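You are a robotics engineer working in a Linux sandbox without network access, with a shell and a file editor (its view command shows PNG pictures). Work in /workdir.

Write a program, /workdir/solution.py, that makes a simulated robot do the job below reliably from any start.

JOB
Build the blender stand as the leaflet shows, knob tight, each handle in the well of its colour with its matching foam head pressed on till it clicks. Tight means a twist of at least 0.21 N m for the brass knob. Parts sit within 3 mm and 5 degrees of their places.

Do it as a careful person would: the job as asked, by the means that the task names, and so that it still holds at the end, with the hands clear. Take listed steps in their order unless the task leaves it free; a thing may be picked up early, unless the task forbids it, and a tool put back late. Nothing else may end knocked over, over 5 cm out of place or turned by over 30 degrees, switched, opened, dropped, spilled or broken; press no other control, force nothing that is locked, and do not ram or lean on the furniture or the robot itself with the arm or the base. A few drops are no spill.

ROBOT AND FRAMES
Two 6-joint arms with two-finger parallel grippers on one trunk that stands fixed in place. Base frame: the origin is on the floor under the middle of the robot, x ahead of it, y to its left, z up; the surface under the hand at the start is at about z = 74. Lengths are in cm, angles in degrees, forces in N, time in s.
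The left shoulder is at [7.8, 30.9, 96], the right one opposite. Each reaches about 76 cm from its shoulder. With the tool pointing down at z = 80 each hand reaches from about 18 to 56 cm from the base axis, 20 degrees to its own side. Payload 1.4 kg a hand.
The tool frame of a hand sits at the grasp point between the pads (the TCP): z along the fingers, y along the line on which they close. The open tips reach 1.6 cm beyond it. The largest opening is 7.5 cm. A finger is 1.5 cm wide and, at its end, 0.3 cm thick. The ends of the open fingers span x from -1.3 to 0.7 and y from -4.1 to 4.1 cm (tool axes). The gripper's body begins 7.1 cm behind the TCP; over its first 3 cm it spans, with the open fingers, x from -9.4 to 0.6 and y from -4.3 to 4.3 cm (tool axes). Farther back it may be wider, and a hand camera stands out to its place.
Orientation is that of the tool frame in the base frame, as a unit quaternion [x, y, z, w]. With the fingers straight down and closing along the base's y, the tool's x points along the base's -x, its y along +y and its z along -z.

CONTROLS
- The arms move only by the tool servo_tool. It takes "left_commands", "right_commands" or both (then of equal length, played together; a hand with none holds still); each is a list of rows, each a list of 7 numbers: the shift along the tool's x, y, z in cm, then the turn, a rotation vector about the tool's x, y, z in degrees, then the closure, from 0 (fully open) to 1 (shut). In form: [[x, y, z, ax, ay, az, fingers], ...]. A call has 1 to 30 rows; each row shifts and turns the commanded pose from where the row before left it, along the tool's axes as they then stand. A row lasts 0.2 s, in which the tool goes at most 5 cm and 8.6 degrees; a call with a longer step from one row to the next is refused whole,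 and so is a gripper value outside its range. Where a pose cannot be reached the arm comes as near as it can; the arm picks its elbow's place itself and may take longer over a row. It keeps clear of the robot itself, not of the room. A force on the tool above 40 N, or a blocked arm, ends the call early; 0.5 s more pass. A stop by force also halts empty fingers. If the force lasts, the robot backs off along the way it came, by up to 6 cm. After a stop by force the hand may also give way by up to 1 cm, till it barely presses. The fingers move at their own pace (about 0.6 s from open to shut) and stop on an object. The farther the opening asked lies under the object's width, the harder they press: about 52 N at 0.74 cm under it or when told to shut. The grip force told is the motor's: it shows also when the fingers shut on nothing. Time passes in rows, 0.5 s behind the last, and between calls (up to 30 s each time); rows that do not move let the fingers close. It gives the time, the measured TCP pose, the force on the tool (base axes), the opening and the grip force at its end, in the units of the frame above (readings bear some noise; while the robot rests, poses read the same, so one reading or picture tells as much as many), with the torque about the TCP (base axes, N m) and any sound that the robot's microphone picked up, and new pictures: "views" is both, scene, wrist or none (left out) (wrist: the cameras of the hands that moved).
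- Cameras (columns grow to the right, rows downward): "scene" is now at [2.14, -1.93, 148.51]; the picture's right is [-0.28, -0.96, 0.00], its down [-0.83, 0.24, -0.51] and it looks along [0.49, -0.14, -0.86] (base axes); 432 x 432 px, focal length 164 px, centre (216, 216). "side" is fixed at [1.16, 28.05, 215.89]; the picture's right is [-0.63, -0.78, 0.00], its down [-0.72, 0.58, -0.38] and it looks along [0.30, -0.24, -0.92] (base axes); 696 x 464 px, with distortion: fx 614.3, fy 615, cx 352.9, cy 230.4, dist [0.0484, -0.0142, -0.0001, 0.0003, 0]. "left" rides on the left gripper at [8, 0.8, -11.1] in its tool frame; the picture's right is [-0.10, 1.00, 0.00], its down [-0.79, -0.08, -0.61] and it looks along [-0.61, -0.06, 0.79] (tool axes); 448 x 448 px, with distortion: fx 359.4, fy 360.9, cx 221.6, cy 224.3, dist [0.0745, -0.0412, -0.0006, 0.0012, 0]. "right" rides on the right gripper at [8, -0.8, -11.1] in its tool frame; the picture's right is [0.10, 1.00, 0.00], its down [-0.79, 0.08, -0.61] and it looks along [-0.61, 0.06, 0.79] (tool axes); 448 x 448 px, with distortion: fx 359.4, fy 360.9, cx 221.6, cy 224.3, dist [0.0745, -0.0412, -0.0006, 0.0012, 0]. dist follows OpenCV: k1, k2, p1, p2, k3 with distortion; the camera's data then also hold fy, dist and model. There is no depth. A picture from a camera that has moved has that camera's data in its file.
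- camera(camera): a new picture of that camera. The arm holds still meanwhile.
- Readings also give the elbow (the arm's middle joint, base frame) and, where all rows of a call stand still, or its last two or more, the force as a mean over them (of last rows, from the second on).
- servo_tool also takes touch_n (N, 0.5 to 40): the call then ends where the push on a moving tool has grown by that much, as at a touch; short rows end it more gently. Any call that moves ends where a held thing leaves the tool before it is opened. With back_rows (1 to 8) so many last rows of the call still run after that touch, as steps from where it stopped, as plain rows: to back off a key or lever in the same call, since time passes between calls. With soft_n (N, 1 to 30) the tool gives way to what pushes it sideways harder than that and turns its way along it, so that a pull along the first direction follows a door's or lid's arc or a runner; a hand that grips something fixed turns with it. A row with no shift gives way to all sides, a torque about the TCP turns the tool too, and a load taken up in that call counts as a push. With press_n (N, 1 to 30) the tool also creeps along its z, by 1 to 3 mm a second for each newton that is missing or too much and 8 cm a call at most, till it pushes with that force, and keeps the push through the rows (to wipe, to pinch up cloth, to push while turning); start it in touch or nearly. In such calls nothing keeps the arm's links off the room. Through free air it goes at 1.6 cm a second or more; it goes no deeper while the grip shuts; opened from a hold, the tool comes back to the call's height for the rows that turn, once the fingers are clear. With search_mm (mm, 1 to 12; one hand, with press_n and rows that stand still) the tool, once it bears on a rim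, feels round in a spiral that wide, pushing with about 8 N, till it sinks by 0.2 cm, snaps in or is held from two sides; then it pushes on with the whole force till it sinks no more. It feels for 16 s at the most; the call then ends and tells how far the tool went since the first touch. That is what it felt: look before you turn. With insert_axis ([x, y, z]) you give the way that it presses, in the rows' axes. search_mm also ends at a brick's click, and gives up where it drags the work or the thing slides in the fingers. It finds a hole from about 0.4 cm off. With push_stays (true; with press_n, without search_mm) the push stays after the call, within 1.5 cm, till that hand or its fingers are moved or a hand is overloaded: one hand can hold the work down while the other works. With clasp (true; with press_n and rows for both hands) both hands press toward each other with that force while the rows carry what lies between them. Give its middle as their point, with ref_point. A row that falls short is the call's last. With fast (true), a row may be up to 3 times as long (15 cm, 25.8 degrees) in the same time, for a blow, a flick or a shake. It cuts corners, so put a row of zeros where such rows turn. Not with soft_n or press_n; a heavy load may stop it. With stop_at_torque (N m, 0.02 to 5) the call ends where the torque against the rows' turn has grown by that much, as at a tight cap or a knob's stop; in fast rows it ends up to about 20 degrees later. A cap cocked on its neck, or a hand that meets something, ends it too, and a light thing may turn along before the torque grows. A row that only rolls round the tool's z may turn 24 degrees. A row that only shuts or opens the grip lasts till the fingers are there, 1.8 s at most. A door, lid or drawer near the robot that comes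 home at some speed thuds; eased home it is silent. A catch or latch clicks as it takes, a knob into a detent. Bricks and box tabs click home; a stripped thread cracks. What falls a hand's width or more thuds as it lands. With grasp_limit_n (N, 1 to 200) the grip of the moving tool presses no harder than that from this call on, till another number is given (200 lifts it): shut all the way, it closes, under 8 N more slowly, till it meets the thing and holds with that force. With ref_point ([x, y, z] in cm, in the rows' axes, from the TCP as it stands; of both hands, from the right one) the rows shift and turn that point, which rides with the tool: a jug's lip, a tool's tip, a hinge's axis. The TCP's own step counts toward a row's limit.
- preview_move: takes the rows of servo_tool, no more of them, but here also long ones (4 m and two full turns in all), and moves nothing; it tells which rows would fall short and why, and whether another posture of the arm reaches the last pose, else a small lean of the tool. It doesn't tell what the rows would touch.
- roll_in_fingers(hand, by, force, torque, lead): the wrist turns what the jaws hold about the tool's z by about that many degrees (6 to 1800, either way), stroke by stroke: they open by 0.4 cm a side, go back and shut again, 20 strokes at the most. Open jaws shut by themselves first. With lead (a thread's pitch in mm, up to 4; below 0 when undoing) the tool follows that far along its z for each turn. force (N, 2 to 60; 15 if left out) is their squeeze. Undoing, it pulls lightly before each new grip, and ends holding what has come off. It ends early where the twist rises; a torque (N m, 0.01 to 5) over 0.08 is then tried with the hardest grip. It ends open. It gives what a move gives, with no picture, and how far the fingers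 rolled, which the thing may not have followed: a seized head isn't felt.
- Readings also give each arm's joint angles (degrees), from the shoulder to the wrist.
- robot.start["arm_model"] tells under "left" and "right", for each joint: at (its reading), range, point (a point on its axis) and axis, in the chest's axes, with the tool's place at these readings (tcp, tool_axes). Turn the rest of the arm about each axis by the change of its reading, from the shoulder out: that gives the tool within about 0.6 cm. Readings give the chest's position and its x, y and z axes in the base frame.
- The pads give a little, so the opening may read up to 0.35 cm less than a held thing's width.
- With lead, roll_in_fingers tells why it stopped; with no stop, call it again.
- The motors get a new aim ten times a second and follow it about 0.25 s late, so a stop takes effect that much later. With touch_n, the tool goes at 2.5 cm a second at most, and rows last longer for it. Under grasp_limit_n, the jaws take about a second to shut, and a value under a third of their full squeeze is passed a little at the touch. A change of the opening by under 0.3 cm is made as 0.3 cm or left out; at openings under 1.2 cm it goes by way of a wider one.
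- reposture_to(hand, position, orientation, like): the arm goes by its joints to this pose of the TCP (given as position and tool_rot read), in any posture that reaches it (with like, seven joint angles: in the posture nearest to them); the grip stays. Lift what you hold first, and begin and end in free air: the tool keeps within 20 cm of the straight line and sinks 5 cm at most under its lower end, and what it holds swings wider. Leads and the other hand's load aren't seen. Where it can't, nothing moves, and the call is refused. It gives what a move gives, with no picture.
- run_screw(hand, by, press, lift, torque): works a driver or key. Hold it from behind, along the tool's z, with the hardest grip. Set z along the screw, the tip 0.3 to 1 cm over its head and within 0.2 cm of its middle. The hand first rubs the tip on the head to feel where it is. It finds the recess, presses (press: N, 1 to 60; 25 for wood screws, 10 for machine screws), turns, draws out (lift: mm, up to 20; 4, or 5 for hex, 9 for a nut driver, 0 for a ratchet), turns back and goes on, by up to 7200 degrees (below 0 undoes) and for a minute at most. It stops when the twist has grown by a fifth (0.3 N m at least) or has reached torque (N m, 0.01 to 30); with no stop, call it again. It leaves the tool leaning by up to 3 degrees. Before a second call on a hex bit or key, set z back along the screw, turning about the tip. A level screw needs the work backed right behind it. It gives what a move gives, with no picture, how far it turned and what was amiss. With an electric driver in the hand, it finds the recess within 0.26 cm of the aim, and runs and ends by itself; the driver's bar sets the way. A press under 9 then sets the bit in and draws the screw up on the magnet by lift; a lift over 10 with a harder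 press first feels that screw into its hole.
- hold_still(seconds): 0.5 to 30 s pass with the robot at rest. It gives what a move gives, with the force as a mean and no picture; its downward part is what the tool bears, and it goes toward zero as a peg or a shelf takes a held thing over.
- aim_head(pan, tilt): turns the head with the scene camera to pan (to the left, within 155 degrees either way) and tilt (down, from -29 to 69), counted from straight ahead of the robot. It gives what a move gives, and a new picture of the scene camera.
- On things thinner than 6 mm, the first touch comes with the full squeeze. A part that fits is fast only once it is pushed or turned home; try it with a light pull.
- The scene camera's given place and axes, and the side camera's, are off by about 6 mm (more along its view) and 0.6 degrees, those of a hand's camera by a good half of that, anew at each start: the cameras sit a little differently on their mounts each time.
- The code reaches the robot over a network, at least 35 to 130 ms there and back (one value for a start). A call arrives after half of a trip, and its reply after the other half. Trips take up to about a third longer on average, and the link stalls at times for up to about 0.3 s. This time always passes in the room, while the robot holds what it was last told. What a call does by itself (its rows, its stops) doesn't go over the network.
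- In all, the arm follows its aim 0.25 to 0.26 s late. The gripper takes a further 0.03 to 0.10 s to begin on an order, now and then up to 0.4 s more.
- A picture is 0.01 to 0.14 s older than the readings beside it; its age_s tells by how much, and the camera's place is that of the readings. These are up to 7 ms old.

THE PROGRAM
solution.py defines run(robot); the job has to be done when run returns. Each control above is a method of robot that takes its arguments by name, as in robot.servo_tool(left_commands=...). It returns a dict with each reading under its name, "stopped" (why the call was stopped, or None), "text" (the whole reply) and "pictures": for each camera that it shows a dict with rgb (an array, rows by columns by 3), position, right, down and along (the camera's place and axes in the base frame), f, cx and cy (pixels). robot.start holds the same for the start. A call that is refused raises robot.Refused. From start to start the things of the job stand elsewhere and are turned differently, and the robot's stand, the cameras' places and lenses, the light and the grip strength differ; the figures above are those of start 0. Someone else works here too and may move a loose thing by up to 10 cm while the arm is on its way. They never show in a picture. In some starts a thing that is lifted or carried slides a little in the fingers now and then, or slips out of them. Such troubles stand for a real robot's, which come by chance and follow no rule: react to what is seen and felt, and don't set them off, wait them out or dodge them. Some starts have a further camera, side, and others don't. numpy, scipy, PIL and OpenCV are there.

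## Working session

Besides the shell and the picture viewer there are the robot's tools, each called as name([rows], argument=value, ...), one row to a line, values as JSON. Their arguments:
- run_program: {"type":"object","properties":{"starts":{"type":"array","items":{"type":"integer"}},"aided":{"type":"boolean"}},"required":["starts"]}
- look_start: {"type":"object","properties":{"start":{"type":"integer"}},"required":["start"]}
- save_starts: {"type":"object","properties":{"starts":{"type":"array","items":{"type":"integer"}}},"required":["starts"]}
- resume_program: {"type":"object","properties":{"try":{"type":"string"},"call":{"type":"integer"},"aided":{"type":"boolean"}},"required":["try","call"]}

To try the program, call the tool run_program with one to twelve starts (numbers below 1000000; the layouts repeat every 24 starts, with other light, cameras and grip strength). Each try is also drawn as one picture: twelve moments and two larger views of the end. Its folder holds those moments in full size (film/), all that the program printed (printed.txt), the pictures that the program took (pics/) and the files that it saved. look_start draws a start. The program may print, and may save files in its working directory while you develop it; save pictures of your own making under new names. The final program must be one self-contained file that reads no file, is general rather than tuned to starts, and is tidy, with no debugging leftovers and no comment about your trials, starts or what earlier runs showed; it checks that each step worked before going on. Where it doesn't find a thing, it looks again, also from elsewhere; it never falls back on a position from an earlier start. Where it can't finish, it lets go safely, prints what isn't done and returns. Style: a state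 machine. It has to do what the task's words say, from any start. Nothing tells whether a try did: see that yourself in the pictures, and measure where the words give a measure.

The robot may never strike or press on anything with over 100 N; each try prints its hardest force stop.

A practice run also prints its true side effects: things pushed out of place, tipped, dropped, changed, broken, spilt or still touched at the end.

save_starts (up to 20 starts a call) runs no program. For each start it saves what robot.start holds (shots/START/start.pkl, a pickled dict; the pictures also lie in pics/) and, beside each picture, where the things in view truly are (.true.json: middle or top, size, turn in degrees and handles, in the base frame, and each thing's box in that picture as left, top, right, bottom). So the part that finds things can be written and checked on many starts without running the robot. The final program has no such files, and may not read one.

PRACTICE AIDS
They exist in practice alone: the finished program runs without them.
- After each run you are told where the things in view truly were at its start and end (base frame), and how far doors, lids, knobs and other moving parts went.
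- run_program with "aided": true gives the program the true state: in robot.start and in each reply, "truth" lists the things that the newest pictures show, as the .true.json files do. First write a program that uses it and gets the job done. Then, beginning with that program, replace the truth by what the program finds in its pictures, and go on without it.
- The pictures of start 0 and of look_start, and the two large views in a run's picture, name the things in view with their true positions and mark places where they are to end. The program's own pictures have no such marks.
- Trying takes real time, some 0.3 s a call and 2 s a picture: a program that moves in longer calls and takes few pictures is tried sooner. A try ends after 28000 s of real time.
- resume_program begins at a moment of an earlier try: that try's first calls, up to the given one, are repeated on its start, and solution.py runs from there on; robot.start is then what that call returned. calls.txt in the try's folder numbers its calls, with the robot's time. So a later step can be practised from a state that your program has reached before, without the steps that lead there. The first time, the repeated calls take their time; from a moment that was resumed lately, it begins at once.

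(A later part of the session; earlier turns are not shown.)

```bash
cd /workdir && cat src/h_arm.py src/j_seat.py
```

```text
# ---------------------------------------------------------------------------------------------- the arms

PLAY = np.array([0.04, 0.25, 0.1, 0.5, 0.42, 0.5])  # how far friction keeps each joint behind its aim
STIFFNESS = np.array([400, 400, 400, 20, 20, 20])  # N m per radian
LIGHT_GRIP, FULL_GRIP = 15, 200
LINK = 5.0  # the radius of the forearm and the wrist
Load = namedtuple("Load", "part pose")  # a part in a hand, with its pose in the tool's frame


class Trouble(Exception):
    """A step did not work."""


class Stopped(Trouble):
    """The robot ended a move early."""


class Arm:
    """One arm: what it is told, what it reads, and what the calibration adds to its readings."""

    def __init__(self, hand, start):
        self.hand, self.kinematics = hand, Kinematics(hand, start["arm_model"][hand])
        self.offsets, self.sag, self.gain = np.zeros(6), np.zeros(6), np.ones(3)
        self.closure, self.load = 0.0, None
        self.claims = []  # joint angles that it is about to take, and that the other arm has to keep clear of
        self.note(start)
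        self.forget_aim()
        self.told_mount = inverse(self.kinematics.forward(self.read)) @ View(start["pictures"][hand]).pose
        self.mount = self.told_mount

    def note(self, reply):
        def reading(name):
            return np.array(reply[f"{self.hand}_{name}"], float)

        self.read = self.kinematics.sharpened(self.kinematics.from_reading(reading("joint angles")), reading("position"),
                                              Rotation.from_quat(reading("tool_rot")).as_matrix())
        self.posture, self.gap = reading("joint angles"), float(reading("finger_gap"))
        self.force = reading("mean force" if f"{self.hand}_mean force" in reply else "wrist_force")
        self.torque = reading("ft_torque")

    def forget_aim(self):
        """At the start and after a stop the robot aims at about where it is."""
        self.aim, self.wanted, self.lead, self.adrift = self.read, self.read, np.zeros(6), True

    def aims_for(self, angles):
        """What to aim at for the joints to come to some angles, one set after the other."""
        aims = []
        for wanted in angles - self.offsets + self.sag:
            self.lead, self.wanted = np.clip(self.lead + 2 * (wanted - self.wanted), -PLAY, PLAY), wanted
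            aims.append(wanted + self.lead)
        return aims

    @property
    def angles(self):
        return self.read + self.offsets

    @property
    def tool(self):
        return self.kinematics.forward(self.angles)

    def outward(self, point):
        """The level direction from the shoulder to a point."""
        return unit((point - self.kinematics.root) * [1, 1, 0])

    def shapes(self, whole=True):
        return hand_shapes(self.tool, self.gap, whole)

    def body(self, angles):
        """The middles and radii of balls that cover the hand, its load, and the arm up to its elbow."""
        tools, joints, _ = self.kinematics.chain(angles)
        elbow, bend, wrist = np.moveaxis(joints[..., 2:5, :], -2, 0)
        links = np.stack([elbow + (bend - elbow) * share for share in np.linspace(0, 1, 6)] + [wrist], -2)
        balls = self.balls()
        return np.concatenate([apply(tools, balls[:, :3]), links], -2), np.r_[balls[:, 3], [LINK] * 7]

    def own_room(self, angles, balls):
        """The room that balls in the tool's frame and the wrist have from the robot's front bar and the shoulder."""
        tools, joints, _ = self.kinematics.chain(angles)
        x, y, z = np.moveaxis(np.concatenate([apply(tools, balls[:, :3]), joints[..., 3:5, :]], -2), -1, 0)
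        post = np.hypot(x - self.kinematics.root[0], y - self.kinematics.root[1])
        room = np.minimum(from_edge(x - BAR_FRONT, z - BAR_TOP), from_edge(post - 7, z - 100)) - np.r_[balls[:, 3], 2.2, 2.2]
        return np.minimum(room.min(-1), (angles[..., 1] + 45) / 3)

    def balls(self):
        """Balls that cover the hand and its load, in the tool's frame."""
        balls = hand_balls(self.gap)
        return balls if self.load is None else np.vstack([balls, self.load.part.balls(self.load.pose)])

    def angles_for(self, goal, tip=PAD):
        return self.kinematics.nearest(goal[None], tip)[0][0]

    def line(self, start, goal):
        """Joint angles along a straight line of the tool, and their least margin."""
        step = step_to(start, goal)
        count = math.ceil(max(np.linalg.norm(step[:3]) / 1.5, np.linalg.norm(step[3:]) / 4, 1))
        shares = np.arange(count + 1)[:, None] / count
        angles, margins = self.kinematics.nearest(start @ pose(shares * step[:3], turn(shares * step[3:])), PAD)
        return angles, margins.min()

    def spread(self, knots, shift, angle):
        """Joint angles along a way through knots, so that the tool goes in even steps of at most that size."""
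        shares = np.linspace(0, len(knots) - 1, 8 * len(knots) + 24)
        dense = np.transpose([np.interp(shares, np.arange(len(knots)), joint) for joint in np.transpose(knots)])
        tools = self.kinematics.forward(dense)
        steps = inverse(tools[:-1]) @ tools[1:]
        way = np.cumsum(np.r_[0, np.maximum(np.linalg.norm(steps[:, :3, 3], axis=1) / shift,
                                            np.linalg.norm(turn_of(steps[:, :3, :3]), axis=1) / angle) + 1e-9])
        stops = np.linspace(0, way[-1], math.ceil(way[-1]) + 1)
        return np.transpose([np.interp(stops, way, joint) for joint in dense.T])

    def push(self, force, angles):
        """How far the aim has to lie beyond some joint angles for the pads to push straight down with a force."""
        levers = np.degrees(self.kinematics.slopes(angles, PAD)[1][2]) / 100
        return np.degrees(-force * levers / STIFFNESS)

    def learn(self, goal, tip, share):
        """Allows for a share of what the tool misses of a pose. The big joints make up for a wrist that sticks."""
        change = self.angles_for(goal, tip) - self.angles
        change[3:] -= np.clip(change[3:], -0.15, 0.15)
        tool, slopes = self.kinematics.slopes(self.angles + change, tip)
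        change[:3] += np.linalg.solve(slopes[:3, :3], apply(goal, tip) - apply(tool, tip))
        self.sag = np.clip(self.sag + share * np.clip(change, -2, 2), -6, 6)


def rows_between(a, b):
    """Steps from one pose to another that are short enough for a row each."""
    step = step_to(a, b)
    count = math.ceil(max(np.linalg.norm(step[:3]) / 4.5, np.linalg.norm(step[3:]) / 8, 1))
    poses = [nudged(a, step * k / count) for k in range(count + 1)]
    return [step_to(start, end) for start, end in zip(poses, poses[1:])]


class Rig:
    """The robot's two arms and their cameras."""

    def __init__(self, robot):
        self.robot, self.arms = robot, [Arm(hand, robot.start) for hand in HANDS]
        self.said = ""

    def other(self, arm):
        return self.arms[1 - self.arms.index(arm)]

    def call(self, **arguments):
        try:
            reply = self.robot.servo_tool(**arguments)
        except self.robot.Refused as refusal:
            raise Trouble(f"a move was refused ({refusal})") from refusal
        for arm in self.arms:
            arm.note(reply)
        self.said += reply["text"]
        return reply

    def fix_aim(self, arm):
        """Rows are steps from the robot's aim, so it has to be known exactly: sets it to where the arm is."""
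        tool = arm.kinematics.forward(arm.read)
        try:
            reply = self.robot.reposture_to(hand=arm.hand, position=tool[:3, 3].tolist(), like=arm.posture.tolist(),
                                            orientation=Rotation.from_matrix(tool[:3, :3]).as_quat().tolist())
        except self.robot.Refused:
            log("  aim not fixed")  # dev
            return
        arm.aim, arm.adrift = arm.read, bool(reply["stopped"])
        arm.note(reply)

    def play(self, arm, aims, rest=2, **options):
        """Takes an arm's aim through some joint angles, a row for each, and rests there for some rows."""
        if arm.adrift:
            self.fix_aim(arm)
        poses = arm.kinematics.forward([arm.aim, *aims] + [aims[-1]] * rest)
        rows = [[*map(float, step), arm.closure] for a, b in zip(poses, poses[1:]) for step in rows_between(a, b)]
        for first in range(0, len(rows), 30):
            reply = self.call(**{f"{arm.hand}_commands": rows[first:first + 30]}, **options)
            if reply["stopped"]:
                arm.forget_aim()
                raise Stopped(f"the {arm.hand} arm was stopped ({reply['stopped']})")
            if "out of reach" in reply["text"]:
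                arm.forget_aim()
                raise Trouble(f"the {arm.hand} arm fell short")
        arm.aim = aims[-1]

    def follow(self, arm, knots, pace=3.0, rest=2):
        """Moves through free air along knots of joint angles, at so many cm a row."""
        self.play(arm, arm.aims_for(arm.spread([arm.angles, *knots], pace, min(2.3 * pace, 6.5))[1:]), rest)
        if rest > 1:
            arm.learn(arm.kinematics.forward(knots[-1]), PAD, 0.6)

    def straight(self, arm, goal, pace=1.5, rest=2):
        angles, margin = arm.line(arm.tool, goal)
        if margin < -2:
            raise Trouble(f"the {arm.hand} arm can't follow a straight line")
        self.follow(arm, angles[1:], pace, rest)

    def steer(self, arm, goal, tip=PAD, learn=0.3):
        """One short step to a pose. A share of what the tip misses of it is allowed for in the next."""
        aim, = arm.aims_for(arm.angles_for(goal, tip)[None])
        self.play(arm, arm.spread([arm.aim, aim], 0.6, 3)[1:])
        arm.learn(goal, tip, learn)

    def settle(self, arm, goal):
        """Steers in free air till the pads are at a pose."""
        for _ in range(5):
            if np.linalg.norm(apply(arm.tool, PAD) - apply(goal, PAD)) < 0.25:
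                return
            self.steer(arm, goal, learn=0.5)
        raise Trouble(f"the {arm.hand} hand doesn't get where it should")

    def grip(self, arm, opening, force=FULL_GRIP, rows=3):
        arm.closure = float(np.clip(1 - opening / OPEN, 0, 1))
        self.play(arm, [arm.aim], rows, grasp_limit_n=force)

    def pictures(self, *arms):
        rows = {f"{arm.hand}_commands": [[0, 0, 0, 0, 0, 0, arm.closure]] for arm in arms}
        pictures = self.call(views="wrist", **rows)["pictures"]
        return [pictures[arm.hand] for arm in arms]

    def look(self, *arms):
        """What some hands' cameras see now, with what the hands themselves hide."""
        views = []
        for arm, picture in zip(arms, self.pictures(*arms)):
            views.append(View(picture, arm.gain))
            views[-1].pose = arm.tool @ arm.mount
        for arm, view in zip(arms, views):
            view.hands = arm.shapes(False) + self.other(arm).shapes()
            view.cover(view.hands)
        return views


# ---------------------------------------------------------------------------------------------- calibration

Shot = namedtuple("Shot", "arm read gap picture")


def sight_plate(shot, rough):
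    """The camera's pose as seen from the plate in one picture and the weights of its six errors, or None."""
    view = View(shot.picture)
    plate, score = spot_plate(view, rough[:2, 3] - 7, rough[:2, 3] + 7)
    if score < 3.5:
        return None
    plate = petals_seen(view, plate)
    hand = hand_shapes(shot.arm.kinematics.forward(shot.read), shot.gap, False)
    found = fit([(view, [(POST, plate)] + hand)], PLATE, plate, plate, [2, 2, 2, 5, 5, 5])
    if found.share < 0.6 or found.count < 120:
        return None
    seen, lever = inverse(found.pose) @ view.pose, np.eye(6)
    lever[:3, 3:] = np.radians(np.cross(np.eye(3), seen[:3, 3]))
    spread = found.spread + lever @ np.diag(np.repeat([0.05, 0.12], 3) ** 2) @ lever.T
    return seen, np.linalg.inv(np.linalg.cholesky(spread))


def calibrate(arms, sightings, rough):
    """Sets the joints' offsets and the cameras' mounts so that all sightings agree on the plate's pose; gives that."""
    start = np.r_[rough[:3, 3], heading(rough[:3, 0]), np.zeros(24)]
    sigma = np.r_[5, 5, 0.05, 10, np.tile([2] * 6 + [0.25] * 3 + [0.3] * 3, 2)]

    def misses(x):
        back, errors, out = inverse(pose(x[:3], about(Z, x[3]))), x[4:].reshape(2, 2, 6), [(x - start) / sigma]
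        for shot, seen, weights in sightings:
            offsets, slip = errors[arms.index(shot.arm)]
            camera = shot.arm.kinematics.forward(shot.read + offsets) @ nudged(shot.arm.told_mount, slip)
            out.append(weights @ step_to(pose(), back @ camera @ inverse(seen)))
        return np.concatenate(out)

    x = least_squares(misses, least_squares(misses, start).x, loss="soft_l1", f_scale=2.5).x
    plate = pose(x[:3], about(Z, x[3]))
    for arm, (offsets, slip) in zip(arms, x[4:].reshape(2, 2, 6)):
        arm.offsets, arm.mount = offsets, nudged(arm.told_mount, slip)
        views = [view_of(shot) for shot, _, _ in sightings if shot.arm is arm]
        whites = [view.colours(pixels)[sample(view.free, pixels) > 0.99]
                  for view in views for pixels in [view.project(apply(plate, ring(3.5, 0, 24)))]]
        arm.gain = arm.gain * 200 / np.median(np.vstack(whites), 0)
    return plate


def view_of(shot):
    view, tool = View(shot.picture, shot.arm.gain), shot.arm.kinematics.forward(shot.read + shot.arm.offsets)
    view.pose, view.hands = tool @ shot.arm.mount, hand_shapes(tool, shot.gap, False)
    view.cover(view.hands)
    return view


# ---------------------------------------------------------------------------------------------- putting a part in

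FLEX = 0.022  # cm that the hand gives, unseen by the joints, for each newton
WELL_MOUTH = 0.7  # how high above its seat a handle stands if it misses its well
PITCH, TIGHT = 0.1, 0.35  # of the stud: cm a turn, and the twist in N m to which the knob is turned
PECKS = ((0, 0, 0), (0, 0, 0), (1, 0, 0), (-1, 0, 0), (0, 1, 2), (0, -1, -2), (0, 0, 0), (1.4, 1, -3), (-1.4, 1, 3),
         (1.4, -1, 3), (-1.4, -1, -3))  # where to try a mouth: ahead, to the left (in steps of PECK) and twisted
PECK = 0.12


class Fitter:
    """Guides the part in one hand into its place, while the other hand's camera looks on."""

    def __init__(self, scout, arm, place):
        self.scout, self.rig, self.bench, self.arm = scout, scout.rig, scout.bench, arm
        self.part, self.aside, self.on_plate = arm.load.part, pose(), inverse(scout.bench.plate) @ place

    @property
    def place(self):
        return self.bench.plate @ self.on_plate

    def tool_for(self, rise):
        """The tool's pose that holds the part so high above its place."""
        return shifted(self.place @ self.aside, rise * Z) @ inverse(self.arm.load.pose)

    def rise(self):
        return (self.arm.tool @ self.arm.load.pose)[2, 3] - self.place[2, 3] + FLEX * max(self.arm.force[2] - 2, 0)

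    def call_observer(self):
        """Brings the other hand's camera to look at the mouth of the place, across this hand's line of sight."""
        arm, part = self.arm, self.part
        observer, mouth = self.rig.other(arm), self.place[:3, 3] + part.entry * Z
        ahead = heading(mouth - (arm.tool @ arm.mount)[:3, 3])
        hiders = hand_shapes(self.tool_for(part.entry), arm.gap) + self.bench.hiders(("post", *part.mates))
        arm.claims = [arm.angles_for(self.tool_for(rise)) for rise in (-0.5, part.entry / 2, part.entry + 4)]
        try:
            viewpoint = self.scout.viewpoint(observer, mouth, 27, 68, across(ahead), hiders,
                                             [mouth + 0.8 * Z, *(mouth + ring(1.2, 0.3, 4))])
        finally:
            arm.claims = []
        log("observer", wrap(heading(mouth - (viewpoint @ observer.mount)[:3, 3]) - ahead), (viewpoint @ observer.mount)[:3, 3] - mouth)  # dev
        self.scout.go(observer, viewpoint)

    def sight(self):
        """Looks at the held part and the stand, and notes how the part is held. Gives how far it is from its place."""
        arm, part, bench = self.arm, self.part, self.bench
        held, planned = (part.shape, arm.tool @ arm.load.pose), self.tool_for(0)
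        views, slack = self.scout.anchored(self.rig.look(arm, self.rig.other(arm)), self.place[:3, 3] + part.entry * Z, [held])
        if part.kind == "handle":
            self.find_hole(views, slack, held)
        elif part.kind == "head":
            self.find_pin(views, slack, held)
        was = arm.tool @ arm.load.pose  # dev
        found = measure_held(bench, arm, views, [0.3, 0.3, 0.3, 3, 4, 3], slack)
        show("sight", views, part.shape, found.pose, bench.hiders())  # dev
        log("  sight: change", step_to(was, found.pose), "share", found.share, found.count, "at", step_to(self.place, found.pose), slack)  # dev
        change = step_to(planned, self.tool_for(0))
        shift, angle = np.linalg.norm(change[:3]), np.linalg.norm(change[3:])
        cramped = angle > 3 and not np.isfinite(self.scout.planner.seat_costs(arm, part, self.tool_for(0)[None])[0])
        if shift > 1.8 or angle > 12 or cramped:
            raise Trouble(f"the {part.name} or the stand has shifted")
        return step_to(self.place, found.pose)

    def find_hole(self, views, slack, held):
        """A handle's place lies between its well and the hole in the disc, which has some play on the post."""
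        bench, disc = self.bench, self.bench.parts["disc"]
        sights = [(view, hiders + [held]) for view, hiders in sights_of(bench, views, disc)]
        found = fit(sights, disc.shape, disc.pose, disc.pose, [0.03, 0.03, 0.03, 0.1, 0.1, 1], (5, 3, 2), slack)
        if found.share > 0.5:
            disc.pose = found.pose
        holes = apply(inverse(bench.plate) @ disc.pose, [well(colour) for colour in COLOURS])
        self.on_plate[:2, 3] = (self.part.seat + holes[cdist(holes, [self.part.seat]).argmin()])[:2] / 2

    def find_pin(self, views, slack, held):
        """A head's place is on its handle, which may lean a little in its well."""
        bench, handle = self.bench, self.bench.parts[self.part.mates[0]]
        sights = [(view, hiders + [held]) for view, hiders in sights_of(bench, views, handle)]
        found = refit(sights, handle.shape, handle.pose, bench.seat(handle), [0.05, 0.05, 0.1, 1.5, 1.5, 0.01], slack)
        log("  handle", step_to(bench.seat(handle), found.pose)[:5], found.share, found.count)  # dev
        if found.share < 0.35:
            raise Trouble(f"the {handle.name} isn't seen in its well")
        handle.pose, top = found.pose, apply(found.pose, COLLAR_TOP * Z)
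        self.on_plate[:3, 3] = apply(inverse(bench.plate), top)
        for k, sight in enumerate(sights):
            if slack[k] == UNANCHORED:
                slack[k] = anchor(sight, handle.shape, handle.pose, top)

    def lower(self, rise, step, limit=np.inf, learn=0.3):
        """Lowers the part in steps to a height above its place; tells whether it got there without pushing too hard."""
        arm, start, foot = self.arm, self.rise(), self.arm.load.pose[:3, 3]
        for height in np.linspace(start, rise, math.ceil(abs(start - rise) / step) + 1)[1:]:
            self.rig.steer(arm, self.tool_for(height), foot, 0)
            log("   to %.2f" % height, step_to(shifted(self.place, height * Z), arm.tool @ arm.load.pose), "F", arm.force, "T", arm.torque, "rise", self.rise())  # dev
            if arm.force[2] > limit:
                return False
            if arm.force[2] < 4:
                arm.learn(self.tool_for(height), foot, learn)
        return True

    def touch_down(self):
        if self.lower(min(self.rise(), 1.2), 0.6, 14):
            self.lower(-0.9, 0.3, 6)

    def pecks(self, mouth):
        """Lifts the part clear of a mouth for one try after the other, each after a new look and a little aside."""
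        ahead = about(Z, heading(self.place[:3, 3] - self.arm.kinematics.root) - heading(self.place[:3, 0]))
        for count, (x, y, twist) in enumerate(PECKS):
            self.aside = pose(ahead @ [x * PECK, y * PECK, 0], about(Z, twist * self.part.square))
            if count:
                log("  PECK", count)  # dev
                self.lower(mouth + 0.8, 0.6)
                self.sight()
            yield count
        raise Trouble(f"the {self.part.name} doesn't go into its place")

    def enter(self, mouth, depth, limit):
        """Takes the part from above a mouth to a depth in it."""
        for _ in self.pecks(mouth):
            if self.rise() > mouth - depth and self.lower(mouth + 0.3, 0.3, limit):
                self.lower(mouth - depth - 0.6, 0.25, limit)
            if self.rise() < mouth - depth:
                break
        self.aside = pose(self.aside[:3, 3] / 2)

    def slide_on(self):
        """Takes a part with a square bore down the post."""
        self.enter(POST_TOP - self.part.seat[2], 0.7, 11)
        drop = self.part.drop(self.arm.tool[2, 2])
        self.lower(drop if drop else -0.3, 0.6, 12, 0.15)

    def sink(self):
        """Takes a handle through its hole in the disc and into its well."""
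        self.enter(self.part.entry, 0.7, 7)
        self.lower(min(self.rise(), WELL_MOUTH + 0.7), 0.6, 9, 0.15)
        self.enter(WELL_MOUTH, 0.27, 7)
        self.lower(-0.5, 0.3, 6)

    def press_on(self):
        """Sets a head on its pin and presses it home."""
        part, self.rig.said = self.part, ""
        for count in self.pecks(part.entry):
            if self.lower(min(self.rise(), part.entry + 0.3), 0.3, 6):
                self.lower(-0.4, 0.2, 5)
            if self.press(10 + count / 2) or part.fast:
                part.fast = True
                return

    def press(self, gentle):
        """Presses a head till it clicks. It would tip over on the pin's end, so there the push stays gentle."""
        arm, rig, base, miss = self.arm, self.rig, self.arm.aim, None
        for force in range(4, 52, 4):
            if "snap" in rig.said or arm.force[2] > 30 or arm.force[2] > gentle and self.rise() > 0.45 and miss is None:
                break
            if arm.force[2] > gentle + 2 and miss is None:
                miss = self.sight()
            if miss is not None and (miss[2] > 0.4 or np.hypot(*miss[:2]) > 0.2):
                break
            rig.play(arm, [base + arm.push(force, arm.angles)])
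            log("   press", force, step_to(self.place, arm.tool @ arm.load.pose), "F", arm.force, "gap", arm.gap, "rise", self.rise())  # dev
        home = "snap" in rig.said or arm.force[2] > 25 and (abs(self.sight()[:5]) < [0.25, 0.25, 0.2, 8, 8]).all()
        rig.play(arm, arm.spread([arm.aim, base], 0.4, 2)[1:] if force > 4 else [base])
        return home


class Turner:
    """Turns the knob on its stud, stroke by stroke."""

    def __init__(self, rig, planner, arm, tool):
        self.rig, self.arm, self.part = rig, arm, planner.bench.parts["knob"]
        self.axis, self.tool, self.yaw, self.turned = planner.bench.seat(self.part)[:3, 3], tool, 0.0, 0.0
        self.drags = [0.1]  # the twist that the joints' friction feigns
        yaws = np.arange(-60.0, 61, 5)
        tools = self.tools(yaws)
        free = planner.hold_costs(arm, tools, self.part.width + RELEASE_ROOM, 0, ("knob", *self.part.mates)) < 7
        blocked = np.r_[-65, yaws[~free & (yaws != 0)], 65]
        self.end, self.start = blocked[blocked < 0].max() + 5, blocked[blocked > 0].min() - 5
        log("  turner", self.start, self.end)  # dev
        if self.start - self.end < 10:
            raise Trouble("no room to turn the knob")

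    def tools(self, yaws):
        return pose(self.axis - self.turned / 360 * PITCH * Z, about(Z, yaws)) @ pose(-self.axis) @ self.tool

    def twist(self):
        """The torque about the stud against the hand's turn."""
        return (self.arm.torque + np.cross((self.arm.tool[:3, 3] - self.axis) / 100, self.arm.force))[2]

    def swing(self, yaw, step, force=0, **options):
        """Turns the hand about the stud. Pressing down with a force keeps the stand from turning along."""
        arm, yaws = self.arm, np.linspace(self.yaw, yaw, math.ceil(abs(yaw - self.yaw) / step) + 2)[1:]
        knots = arm.spread([arm.angles, *arm.kinematics.solve(self.tools(yaws))[0]], 1.0, step)
        aims = [aim + arm.push(force, angles) for aim, angles in zip([arm.aim] + arm.aims_for(knots[1:]), knots)]
        try:
            if force:
                self.rig.play(arm, aims[:1], 0)
            self.rig.play(arm, aims[1:], **options)
        finally:
            self.yaw = turn_of(arm.tool[:3, :3] @ self.tool[:3, :3].T)[2]

    def regrip(self, force):
        self.rig.play(self.arm, self.arm.aims_for(self.arm.angles_for(self.tools(self.yaw))[None]), 0)
        self.rig.grip(self.arm, self.part.width + RELEASE_ROOM, rows=1)
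        self.swing(self.start, 7)
        self.arm.learn(self.tools(self.start), PAD, 0.3)
        self.rig.steer(self.arm, self.tools(self.start))
        self.rig.grip(self.arm, 0, force, rows=1)
        if not self.part.fills(self.arm.gap):
            raise Trouble("the fingers missed the knob")

    def stroke(self):
        """Turns on till the stroke ends; tells whether the twist has grown before that."""
        start, stopped = self.yaw, False
        try:
            self.swing(self.end, 6, 12, stop_at_torque=0.16)
            self.drags.append(self.twist())
        except Stopped as stop:
            if "torque" not in str(stop):
                raise
            stopped = True
        self.turned += start - self.yaw
        self.part.fast = self.part.fast or self.turned > 180
        log("  stroke", self.turned, stopped, "twist", self.twist(), "F", self.arm.force, "miss", step_to(self.tools(self.yaw), self.arm.tool), "gap", self.arm.gap)  # dev
        return stopped

    def wring(self):
        """Turns on by small steps while pressing hard; tells whether the knob has got tight."""
        arm, press, drag, twists = self.arm, self.arm.push(26, self.arm.angles), max(np.median(self.drags), 0.1), [0]
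        self.rig.play(arm, [arm.aim + press * share for share in (0.4, 0.7, 1)])
        for yaw in np.arange(self.yaw, max(self.end, self.yaw - 26), -0.7):
            aim, = arm.aims_for(arm.angles_for(self.tools(yaw))[None])
            self.rig.play(arm, [aim + press])
            twists.append(self.twist() - drag)
            if min(twists[-2:]) > TIGHT:
                break
        log("  wring", twists, "drag", drag, "F", arm.force, "turned", self.yaw - turn_of(arm.tool[:3, :3] @ self.tool[:3, :3].T)[2], "miss", step_to(self.tools(yaw), arm.tool))  # dev
        self.rig.play(arm, [aim + press / 2, aim])
        self.yaw = yaw
        return min(twists[-2:]) > TIGHT or np.median(twists[-9:]) > 0.8 * TIGHT

    def tighten(self):
        """Runs the knob down with a light grip, and makes it tight with the hardest."""
        self.rig.grip(self.arm, 0, LIGHT_GRIP, rows=1)
        for _ in range(math.ceil(9 * 360 / (self.start - self.end)) + 8):
            if self.stroke():
                self.regrip(FULL_GRIP)
                if self.wring():
                    return
            self.regrip(LIGHT_GRIP)
        raise Trouble("the knob doesn't get tight")
```

```bash
cd /workdir && cat src/g_find.py src/j_scout.py
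```

```text
# ---------------------------------------------------------------------------------------------- finding the parts

SURE = 0.72  # a likeness that leaves no doubt


def dot(a, b):
    return (a * b).sum(-1, keepdims=True)


def rim_of(part, feet, axes, sight, side):
    """Points round the outline of a part at each of many poses, and the outward directions there."""
    angles = np.radians(np.arange(15, 360, 30))[:, None]
    outward = np.cos(angles) * side + np.sin(angles) * np.cross(sight, side)
    radial = unit(outward - dot(outward, axes) * axes)
    corner = (dot(outward, axes) * part.profile[:, 1] + dot(outward, radial) * part.profile[:, 0]).argmax(-1)
    rim = feet + axes * part.profile[corner, 1:2] + radial * part.profile[corner, :1]
    walls = part.stations[(part.stations[:, 2] > 0.9) & (part.stations[:, 0] > part.radius / 3)]
    for sign in (1, -1):
        rim = np.concatenate([rim, feet + axes * walls[:, 1:2] + sign * side * walls[:, :1]], 1)
        outward = np.concatenate([outward, sign * side + 0 * walls[:, :1]], 1)
    return rim, outward


def likeness_in(view, part, feet, axes):
    """How well a picture shows a part at each of many poses, and how much of it is in view there.

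    A coloured part has to fill its outline and no more. The white one is told by its edges and its shading.
    """
    feet, axes, white = feet[:, None], axes[:, None], part.material == "white"
    sight = unit(feet + axes * part.height / 2 - view.eye)
    side = unit(np.cross(axes, sight) + 1e-6)
    rim, outward = rim_of(part, feet, axes, sight, side)
    gap = 0.2 if white else 0.25 + part.radius / 30
    outside = view.project(rim + gap * outward)
    shown = sample(view.free, outside)
    count = 12 if white else 6
    r, z, across, along, area, coloured = np.repeat(part.stations, count, 0).T[..., None]
    angles = np.tile(np.arange(0.5, count) * 2 * np.pi / count, len(part.stations))[:, None]
    radial = np.cos(angles) * side + np.sin(angles) * np.cross(axes, side)
    normals, pixels = radial * across + axes * along, view.project(feet + axes * z + radial * r * (1 if white else 0.85))
    weight = (np.maximum(-dot(normals, sight), 0) * area)[..., 0] * sample(view.free, pixels)

    def mean(values, weights=weight):
        return (values * weights).sum(1) / (weights.sum(1) + 1e-6)

    mask = view.mask(part.material)
    if white:
        value = view.mask("value")
        step = np.log((sample(value, view.project(rim - gap * outward)) + 0.08) / (sample(value, outside) + 0.08))
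        seen, lit = 255 * sample(value, pixels), (0.6 + 0.4 * normals[..., 2]) * coloured[:, 0]
        bright, seen, lit = mean(seen), seen - mean(seen)[:, None], lit - mean(lit)[:, None]
        shading = mean(seen * lit) / np.sqrt((mean(seen ** 2) + (0.08 * bright) ** 2) * mean(lit ** 2) + 1e-6)
        score = (0.6 * shading + 0.5 * mean(np.tanh(abs(step) / 0.15), shown)) * mean(sample(mask, pixels))
        return score * ramp(bright, 50, 80), shown.mean(1)
    seen = sample(mask, pixels)
    behind_wood = sample(view.mask("wood"), pixels) * (1 - seen) * (part.kind == "handle")
    body = mean(1 - abs(seen - coloured[:, 0]), weight * (1 - 0.75 * behind_wood)) * ramp(mean(seen), 0, 0.2)
    return body * (1 - mean(sample(mask, outside), shown)), shown.mean(1)


def likeness(views, part, feet, axes):
    """The same over several pictures; a near one counts more."""
    total, weights = 0, 1e-3
    for view in views:
        score, shown = likeness_in(view, part, feet, axes)
        weight = ramp(shown, 0.4, 1) * 30 / np.linalg.norm(feet - view.eye, axis=1)
        total, weights = total + score * weight, weights + weight
    return total / (weights + 0.12)


def on_bore(view, part, place):
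    """A part's pose shifted onto the mouth of its bore in a picture, and how dark that is against all of its rim."""
    height = part.height * (apply(inverse(place), view.eye)[2] > 0)
    shifts = level_grid((-0.5, -0.5), (0.51, 0.51), 0, 0.05).reshape(-1, 1, 3)
    light = np.array([sample(view.mask("bright"), view.project(apply(place, ring(radius, height, 16) + shifts)))
                      for radius in (0.3, 0.5, 0.72, 0.9)])
    best = (light[2:] - light[:2]).sum((0, 2)).argmax()
    return place @ pose(shifts[best, 0]), 1 - light[0, best].mean() / (np.sort(light[2:, best].max(0))[1] + 1e-6)


def bore_seen(views, part, place):
    """Whether the mouth of a part's bore shows, if any of some pictures looks into it."""
    middle = apply(place, part.height / 2 * Z)
    darks = [on_bore(view, part, place)[1] for view in views if abs(unit(view.eye - middle) @ place[:3, 2]) > 0.5]
    log("  bore", darks)  # dev
    return max(darks, default=1) > 0.15


def best_views(views, point, count):
    """The nearest pictures that show a point."""
    showing = [view for view in views if sample(view.free, view.project(point[None])) > 0.99]
    return sorted(showing, key=lambda view: np.linalg.norm(view.eye - point))[:count]


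def seeds(bench, views, part, near=None):
    """Spots where the pictures agree on a part's material, just above the table or at its top if it stands."""
    spots = []
    for height in (0.9, part.height - 0.8) if part.height > 3 else (0.9,):
        points = bench.level(0)
        points[..., 2] = np.maximum(bench.floor(points), MAT_TOP) + height
        allowed = (bench.local(points)[..., 0] > bench.mat[0, 0] - 5) & (bench.to_leaflet(points) > -0.5)
        if near is not None:
            allowed &= np.linalg.norm(points[..., :2] - near[:2], axis=-1) < 14
        field = agreed(views, points, "odd" if part.material == "white" else part.material)
        size = max(0.5, part.radius / 2) / MAP_STEP
        field = (cv2.GaussianBlur(field, (0, 0), size) - 0.8 * cv2.GaussianBlur(field, (0, 0), 3.5 * size)) * allowed
        peaks = (field >= cv2.dilate(field, np.ones((7, 7)))) & (field > 0.04)
        spots += list(points[peaks][np.argsort(-field[peaks])[:12 if part.material in ("white", "wood") else 6]])
    return spots


def rest(bench, part, middles, axes):
    """The feet of a part that rests on what is under given middles."""
    feet = middles - axes * part.height / 2
    feet[:, 2] = bench.floor(middles) + part.depth(axes)
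    return feet


def polish(bench, views, part, foot, axis, spread):
    """A random search near a pose: spread gives its steps along the table, upward, and of the axis."""
    rng = np.random.default_rng(0)
    middle = foot + axis * part.height / 2
    for scale in (1, 0.7, 0.45, 0.3):
        noise = rng.normal(size=(120, 6)) * np.array(spread)[[0, 0, 1, 2, 2, 2]] * scale
        noise[0] = 0
        middles, axes = middle + noise[:, :3], unit(axis + noise[:, 3:])
        feet = middles - axes * part.height / 2
        feet[:, 2] = np.maximum(feet[:, 2], bench.floor(middles, -1.5) + part.depth(axes) - 0.15)
        feet[:, 2] = np.minimum(feet[:, 2], bench.floor(middles, 1.5) + part.depth(axes) + 0.15)
        scores = likeness(views, part, feet, axes)
        best = scores.argmax()
        middle, axis = feet[best] + axes[best] * part.height / 2, axes[best]
    return scores[best], feet[best], axis


def search_at(bench, views, part, seed, slopes):
    """The likeliest pose of a part through a spot, with its axis at one of some slopes from upright."""
    views = best_views(views, seed, 5)
    axes = np.vstack([about(Z, np.arange(0, 360, 20 if 0 < slope < 180 else 360)) @ about(Y, slope) @ Z
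                      for slope in slopes])
    offsets = level_grid((-0.8, -0.8), (0.9, 0.9), 0, 0.4 if len(axes) < 5 else 0.8).reshape(-1, 3)
    slides = np.arange(-3, 3.1, 1.5) if part.height > 6 and len(axes) > 5 else np.zeros(1)
    a, o, s = np.indices((len(axes), len(offsets), len(slides))).reshape(3, -1)
    feet = rest(bench, part, seed + offsets[o] + axes[a] * slides[s, None], axes[a])
    scores = likeness(views, part, feet, axes[a]) + np.zeros(len(a))
    best = scores.argmax()
    if scores[best] < 0.25:
        return scores[best], feet[best], axes[a[best]]
    return polish(bench, views, part, feet[best], axes[a[best]], (0.3, 0.25, 0.15 * (len(axes) > 1)))


def slopes_of(part):
    """The slopes from upright at which a part may come to rest."""
    return [] if part.name == "disc" else [45, 90] if part.reversible or part.height > 6 else [45, 90, 135, 180]


def search(bench, views, part, near=None):
    """The likeliest poses of a part in some pictures, as (score, pose), the best first."""
    def weighed(found, doubt):
        _, foot, axis = found
        place, middle = pose(foot, swing(Z, axis)), foot + axis * part.height / 2
        score = np.sum(likeness(best_views(views, middle, 6), part, foot[None], axis[None]))
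        room = bench.clearance(middle[None, None], min(part.radius, 0.6), (part.name,), False)
        return score - doubt - 0.3 * (room[0] < -0.3), place

    spots = seeds(bench, views, part, near)
    found = [weighed(search_at(bench, views, part, seed, [0]), 0) for seed in spots]
    if slopes_of(part) and max([score for score, _ in found] + [0]) < SURE:
        found += [weighed(search_at(bench, views, part, seed, slopes_of(part)), 0.04) for seed in spots
                  if seed[2] < bench.floor(seed) + 2]
    return sorted(found, key=lambda option: -option[0])


def unexplained(bench, views, part):
    """The pictures without the other things that might hide a part or pass for it."""
    others = [(other.shape, other.pose) for other in bench.parts.values() if other is not part
                            and other.pose is not None and part.material in (other.material, "white")]
    if part.material != "white":
        field = [(FIELDS[part.material], bench.plate)] if part.material in FIELDS and not bench.parts["disc"].seated else []
        return [view.without(others + field) for view in views]
    views = [view.without(others + bench.racks + [(PLATE, bench.plate), (POST, bench.plate)]) for view in views]
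    for view in views:
        view.masks["odd"] = bench.oddness(view)
    return views


def take_stock(bench, views):
    """Maps the table and finds all parts on it: first the tall ones and those that leave no doubt."""
    bench.find_mat(views)
    bench.find_leaflet(views)
    bench.clutter = []
    parts = sorted(bench.parts.values(), key=lambda part: (part.name == "sleeve", -max(part.height, 2 * part.radius)))
    for least in (SURE, 0.2):
        for part in parts:
            if part.pose is None:
                found = search(bench, unexplained(bench, views, part), part)
                if found and found[0][0] > least:
                    part.pose = found[0][1]
                    log("found", part.name, found[0][0], part.middle, slope_of(part.pose))  # dev
            if part.name in ("disc", "spacer"):
                bench.find_clutter(views)


# ---------------------------------------------------------------------------------------------- looking around

# places to look at, in the plate's frame on an arm's own side: x, y, distance, slope of the view, its turn outward
SURVEY = ((-17, 12, 38, 20, 0), (-17, 32, 38, 20, 0), (-4, 34, 36, 25, 20), (10, 34, 36, 35, 0), (10, 16, 34, 35, 0),
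          (-6, 18, 36, 25, 30))
ROUND_THE_PLATE = ((0, 0, 30, 25, 0), (0, 0, 30, 35, 45), (0, 0, 32, 60, 35), (0, 0, 30, 55, 0), (0, 0, 32, 60, -35),
                   (0, 0, 30, 35, -50))


def parking(arm):
    return pose([26, 45 * SIDE[arm.hand], 103], attitude(30 * SIDE[arm.hand], 10))


def facing(yaw, scale):
    """A cost for the yaws of a camera that should face one way."""
    return lambda yaws: (wrap(yaws - yaw) / scale) ** 2


def across(yaw):
    """A cost for the yaws of a camera that should look across a direction, from either side."""
    return lambda yaws: excess(abs(abs(wrap(yaws - yaw)) - 90) - 15, 18)


class Scout:
    """Moves the arms through free air, and finds things with their cameras."""

    def __init__(self, rig, bench, planner):
        self.rig, self.bench, self.planner = rig, bench, planner

    def go(self, arm, goal, pace=3.0, rest=2):
        up, across, down = self.planner.route(arm, goal)
        self.rig.follow(arm, [*up[1:], *across[1:], *down[1:]], pace, rest)

    def park(self, arm):
        if np.linalg.norm(step_to(arm.tool, parking(arm))) > 5:
            self.go(arm, parking(arm), rest=0)

    def viewpoint(self, arm, *wish):
        options = self.planner.viewpoints(arm, *wish)
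        if not options:
            raise Trouble(f"no place for the {arm.hand} camera")
        return options[0][1]

    def look_at(self, arm, *wish):
        self.go(arm, self.viewpoint(arm, *wish), rest=1)
        return self.rig.look(arm)[0]

    def nearest_arm(self, point):
        return min(self.rig.arms, key=lambda arm: np.linalg.norm(arm.kinematics.root - point))

    def sweep(self, stops):
        """Pictures of places beside the plate, from one arm after the other."""
        shots = []
        for arm in self.rig.arms:
            self.park(self.rig.other(arm))
            for x, y, distance, slope, aside in stops:
                point = apply(self.bench.plate, [x, y * SIDE[arm.hand], 0])
                yaw = heading(point - arm.kinematics.root) + aside * SIDE[arm.hand]
                self.go(arm, self.viewpoint(arm, point, distance, slope, facing(yaw, 20)), rest=1)
                picture = self.rig.pictures(arm)[0]
                shots.append(Shot(arm, arm.read, arm.gap, picture))
        return shots

    def inspect(self, part, rough):
        """Two close looks at where a part should be. Gives its fitted pose, or None if it isn't there."""
        bench, point = self.bench, apply(rough, part.height / 2 * Z)
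        arm, hiders = self.nearest_arm(point), bench.hiders((part.name, "post"))
        self.park(self.rig.other(arm))
        distance = 20 + part.radius + 0.7 * part.height
        views = [self.look_at(arm, point, distance, 10, lambda yaws: 0, hiders)]
        first, along = heading(point - views[0].eye), heading(rough[:3, 2])

        def yaw_cost(yaws):
            if part.square and slope_of(rough) > 30:
                return (wrap(yaws - along, 180) / 20) ** 2
            return excess(45 - abs(wrap(yaws - first)), 20)

        views.append(self.look_at(arm, point, distance, 50, yaw_cost, hiders))
        clean = unexplained(bench, views, part)
        options = [(0, rough[:3, 3], rough[:3, 2]), polish(bench, clean, part, rough[:3, 3], rough[:3, 2], (0.3, 0.25, 0.15)),
                   search_at(bench, clean, part, point, [0])]

        def weighed(option):
            found = measure(bench, views, part, pose(option[1], swing(Z, option[2])))
            return found, likeness(clean, part, found.pose[None, :3, 3], found.pose[None, :3, 2])[0]

        fits = [weighed(option) for option in options]
        if max(found.share + score for found, score in fits) < 1.75:
            fits += [weighed(search_at(bench, clean, part, point, [slope])) for slope in slopes_of(part)]
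        found, score = max(fits, key=lambda pair: pair[0].share + pair[1])
        log("inspect", part.name, found.pose[:3, 3], "slope", slope_of(found.pose), "yaw", heading(found.pose[:3, 0]), "share", found.share, found.count, "like", score, [slope_of(f.pose) for f, s in fits], [f.share + s for f, s in fits])  # dev
        show("inspect", views, part.shape, found.pose)  # dev
        if part.reversible and not bench.over_seat(part, found.pose) and not bore_seen(views, part, found.pose):
            return None
        sunk = found.pose[2, 3] - part.depth(found.pose[:3, 2]) < bench.floor(found.pose[:3, 3], -2) - 1
        if sunk and not bench.over_seat(part, found.pose):
            return None
        return found.pose if found.share > 0.5 and found.count >= 25 and score > max(0.4, 1.1 - found.share) else None

    def anchored(self, views, point, hiders=()):
        """Some pictures, set right by the stand near a point, and how many pixels each may still be off."""
        follow_stand(self.bench, views, hiders)
        sights, stand = stand_in(self.bench, views, hiders)
        return views, [anchor(sight, stand, self.bench.plate, point) for sight in sights]

    def witness(self, part):
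        """Whether a part is seen in its seat from the side, by one hand's camera or else by the other's."""
        point = apply(self.bench.seat(part), part.grip * Z)
        hiders = self.bench.hiders((part.name, *part.mates))
        for arm in sorted(self.rig.arms, key=lambda arm: np.linalg.norm(arm.kinematics.root - point)):
            self.park(self.rig.other(arm))
            self.go(arm, self.viewpoint(arm, point, 28, 62, lambda yaws: 0, hiders))
            if confirm(self.bench, *self.anchored(self.rig.look(arm), point), part):
                return True
        return False

    def hunt(self, part, near):
        """Looks for a part round a place, then on the whole table. Gives its fitted pose, or None."""
        seat = self.bench.seat(part)
        for rise in (0.3, part.entry) if near is not None and np.hypot(*(near - seat[:3, 3])[:2]) < 3 else ():
            found = self.inspect(part, shifted(seat, rise * Z))
            if found is not None:
                return found
        if near is not None:
            arm = self.nearest_arm(near)
            self.park(self.rig.other(arm))
            ahead = heading(near - arm.kinematics.root)
            views = [self.look_at(arm, np.r_[near[:2], MAT_TOP], 42, 25, facing(ahead + aside, 25)) for aside in (-45, 0, 45)]
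            found = self.verify(part, views, near, 2)
            if found is not None:
                return found
        return self.verify(part, [view_of(shot) for shot in self.sweep(SURVEY + ROUND_THE_PLATE[:1])], None, 4)

    def verify(self, part, views, near, count):
        """Inspects the likeliest places of a part in some pictures."""
        tried = []
        for score, rough in search(self.bench, unexplained(self.bench, views, part), part, near):
            if score > 0.3 and len(tried) < count and all(np.linalg.norm(rough[:3, 3] - spot) > 2 for spot in tried):
                log("seek", score, rough[:3, 3], slope_of(rough))  # dev
                tried.append(rough[:3, 3])
                found = self.inspect(part, rough)
                if found is not None:
                    return found
        return None
```

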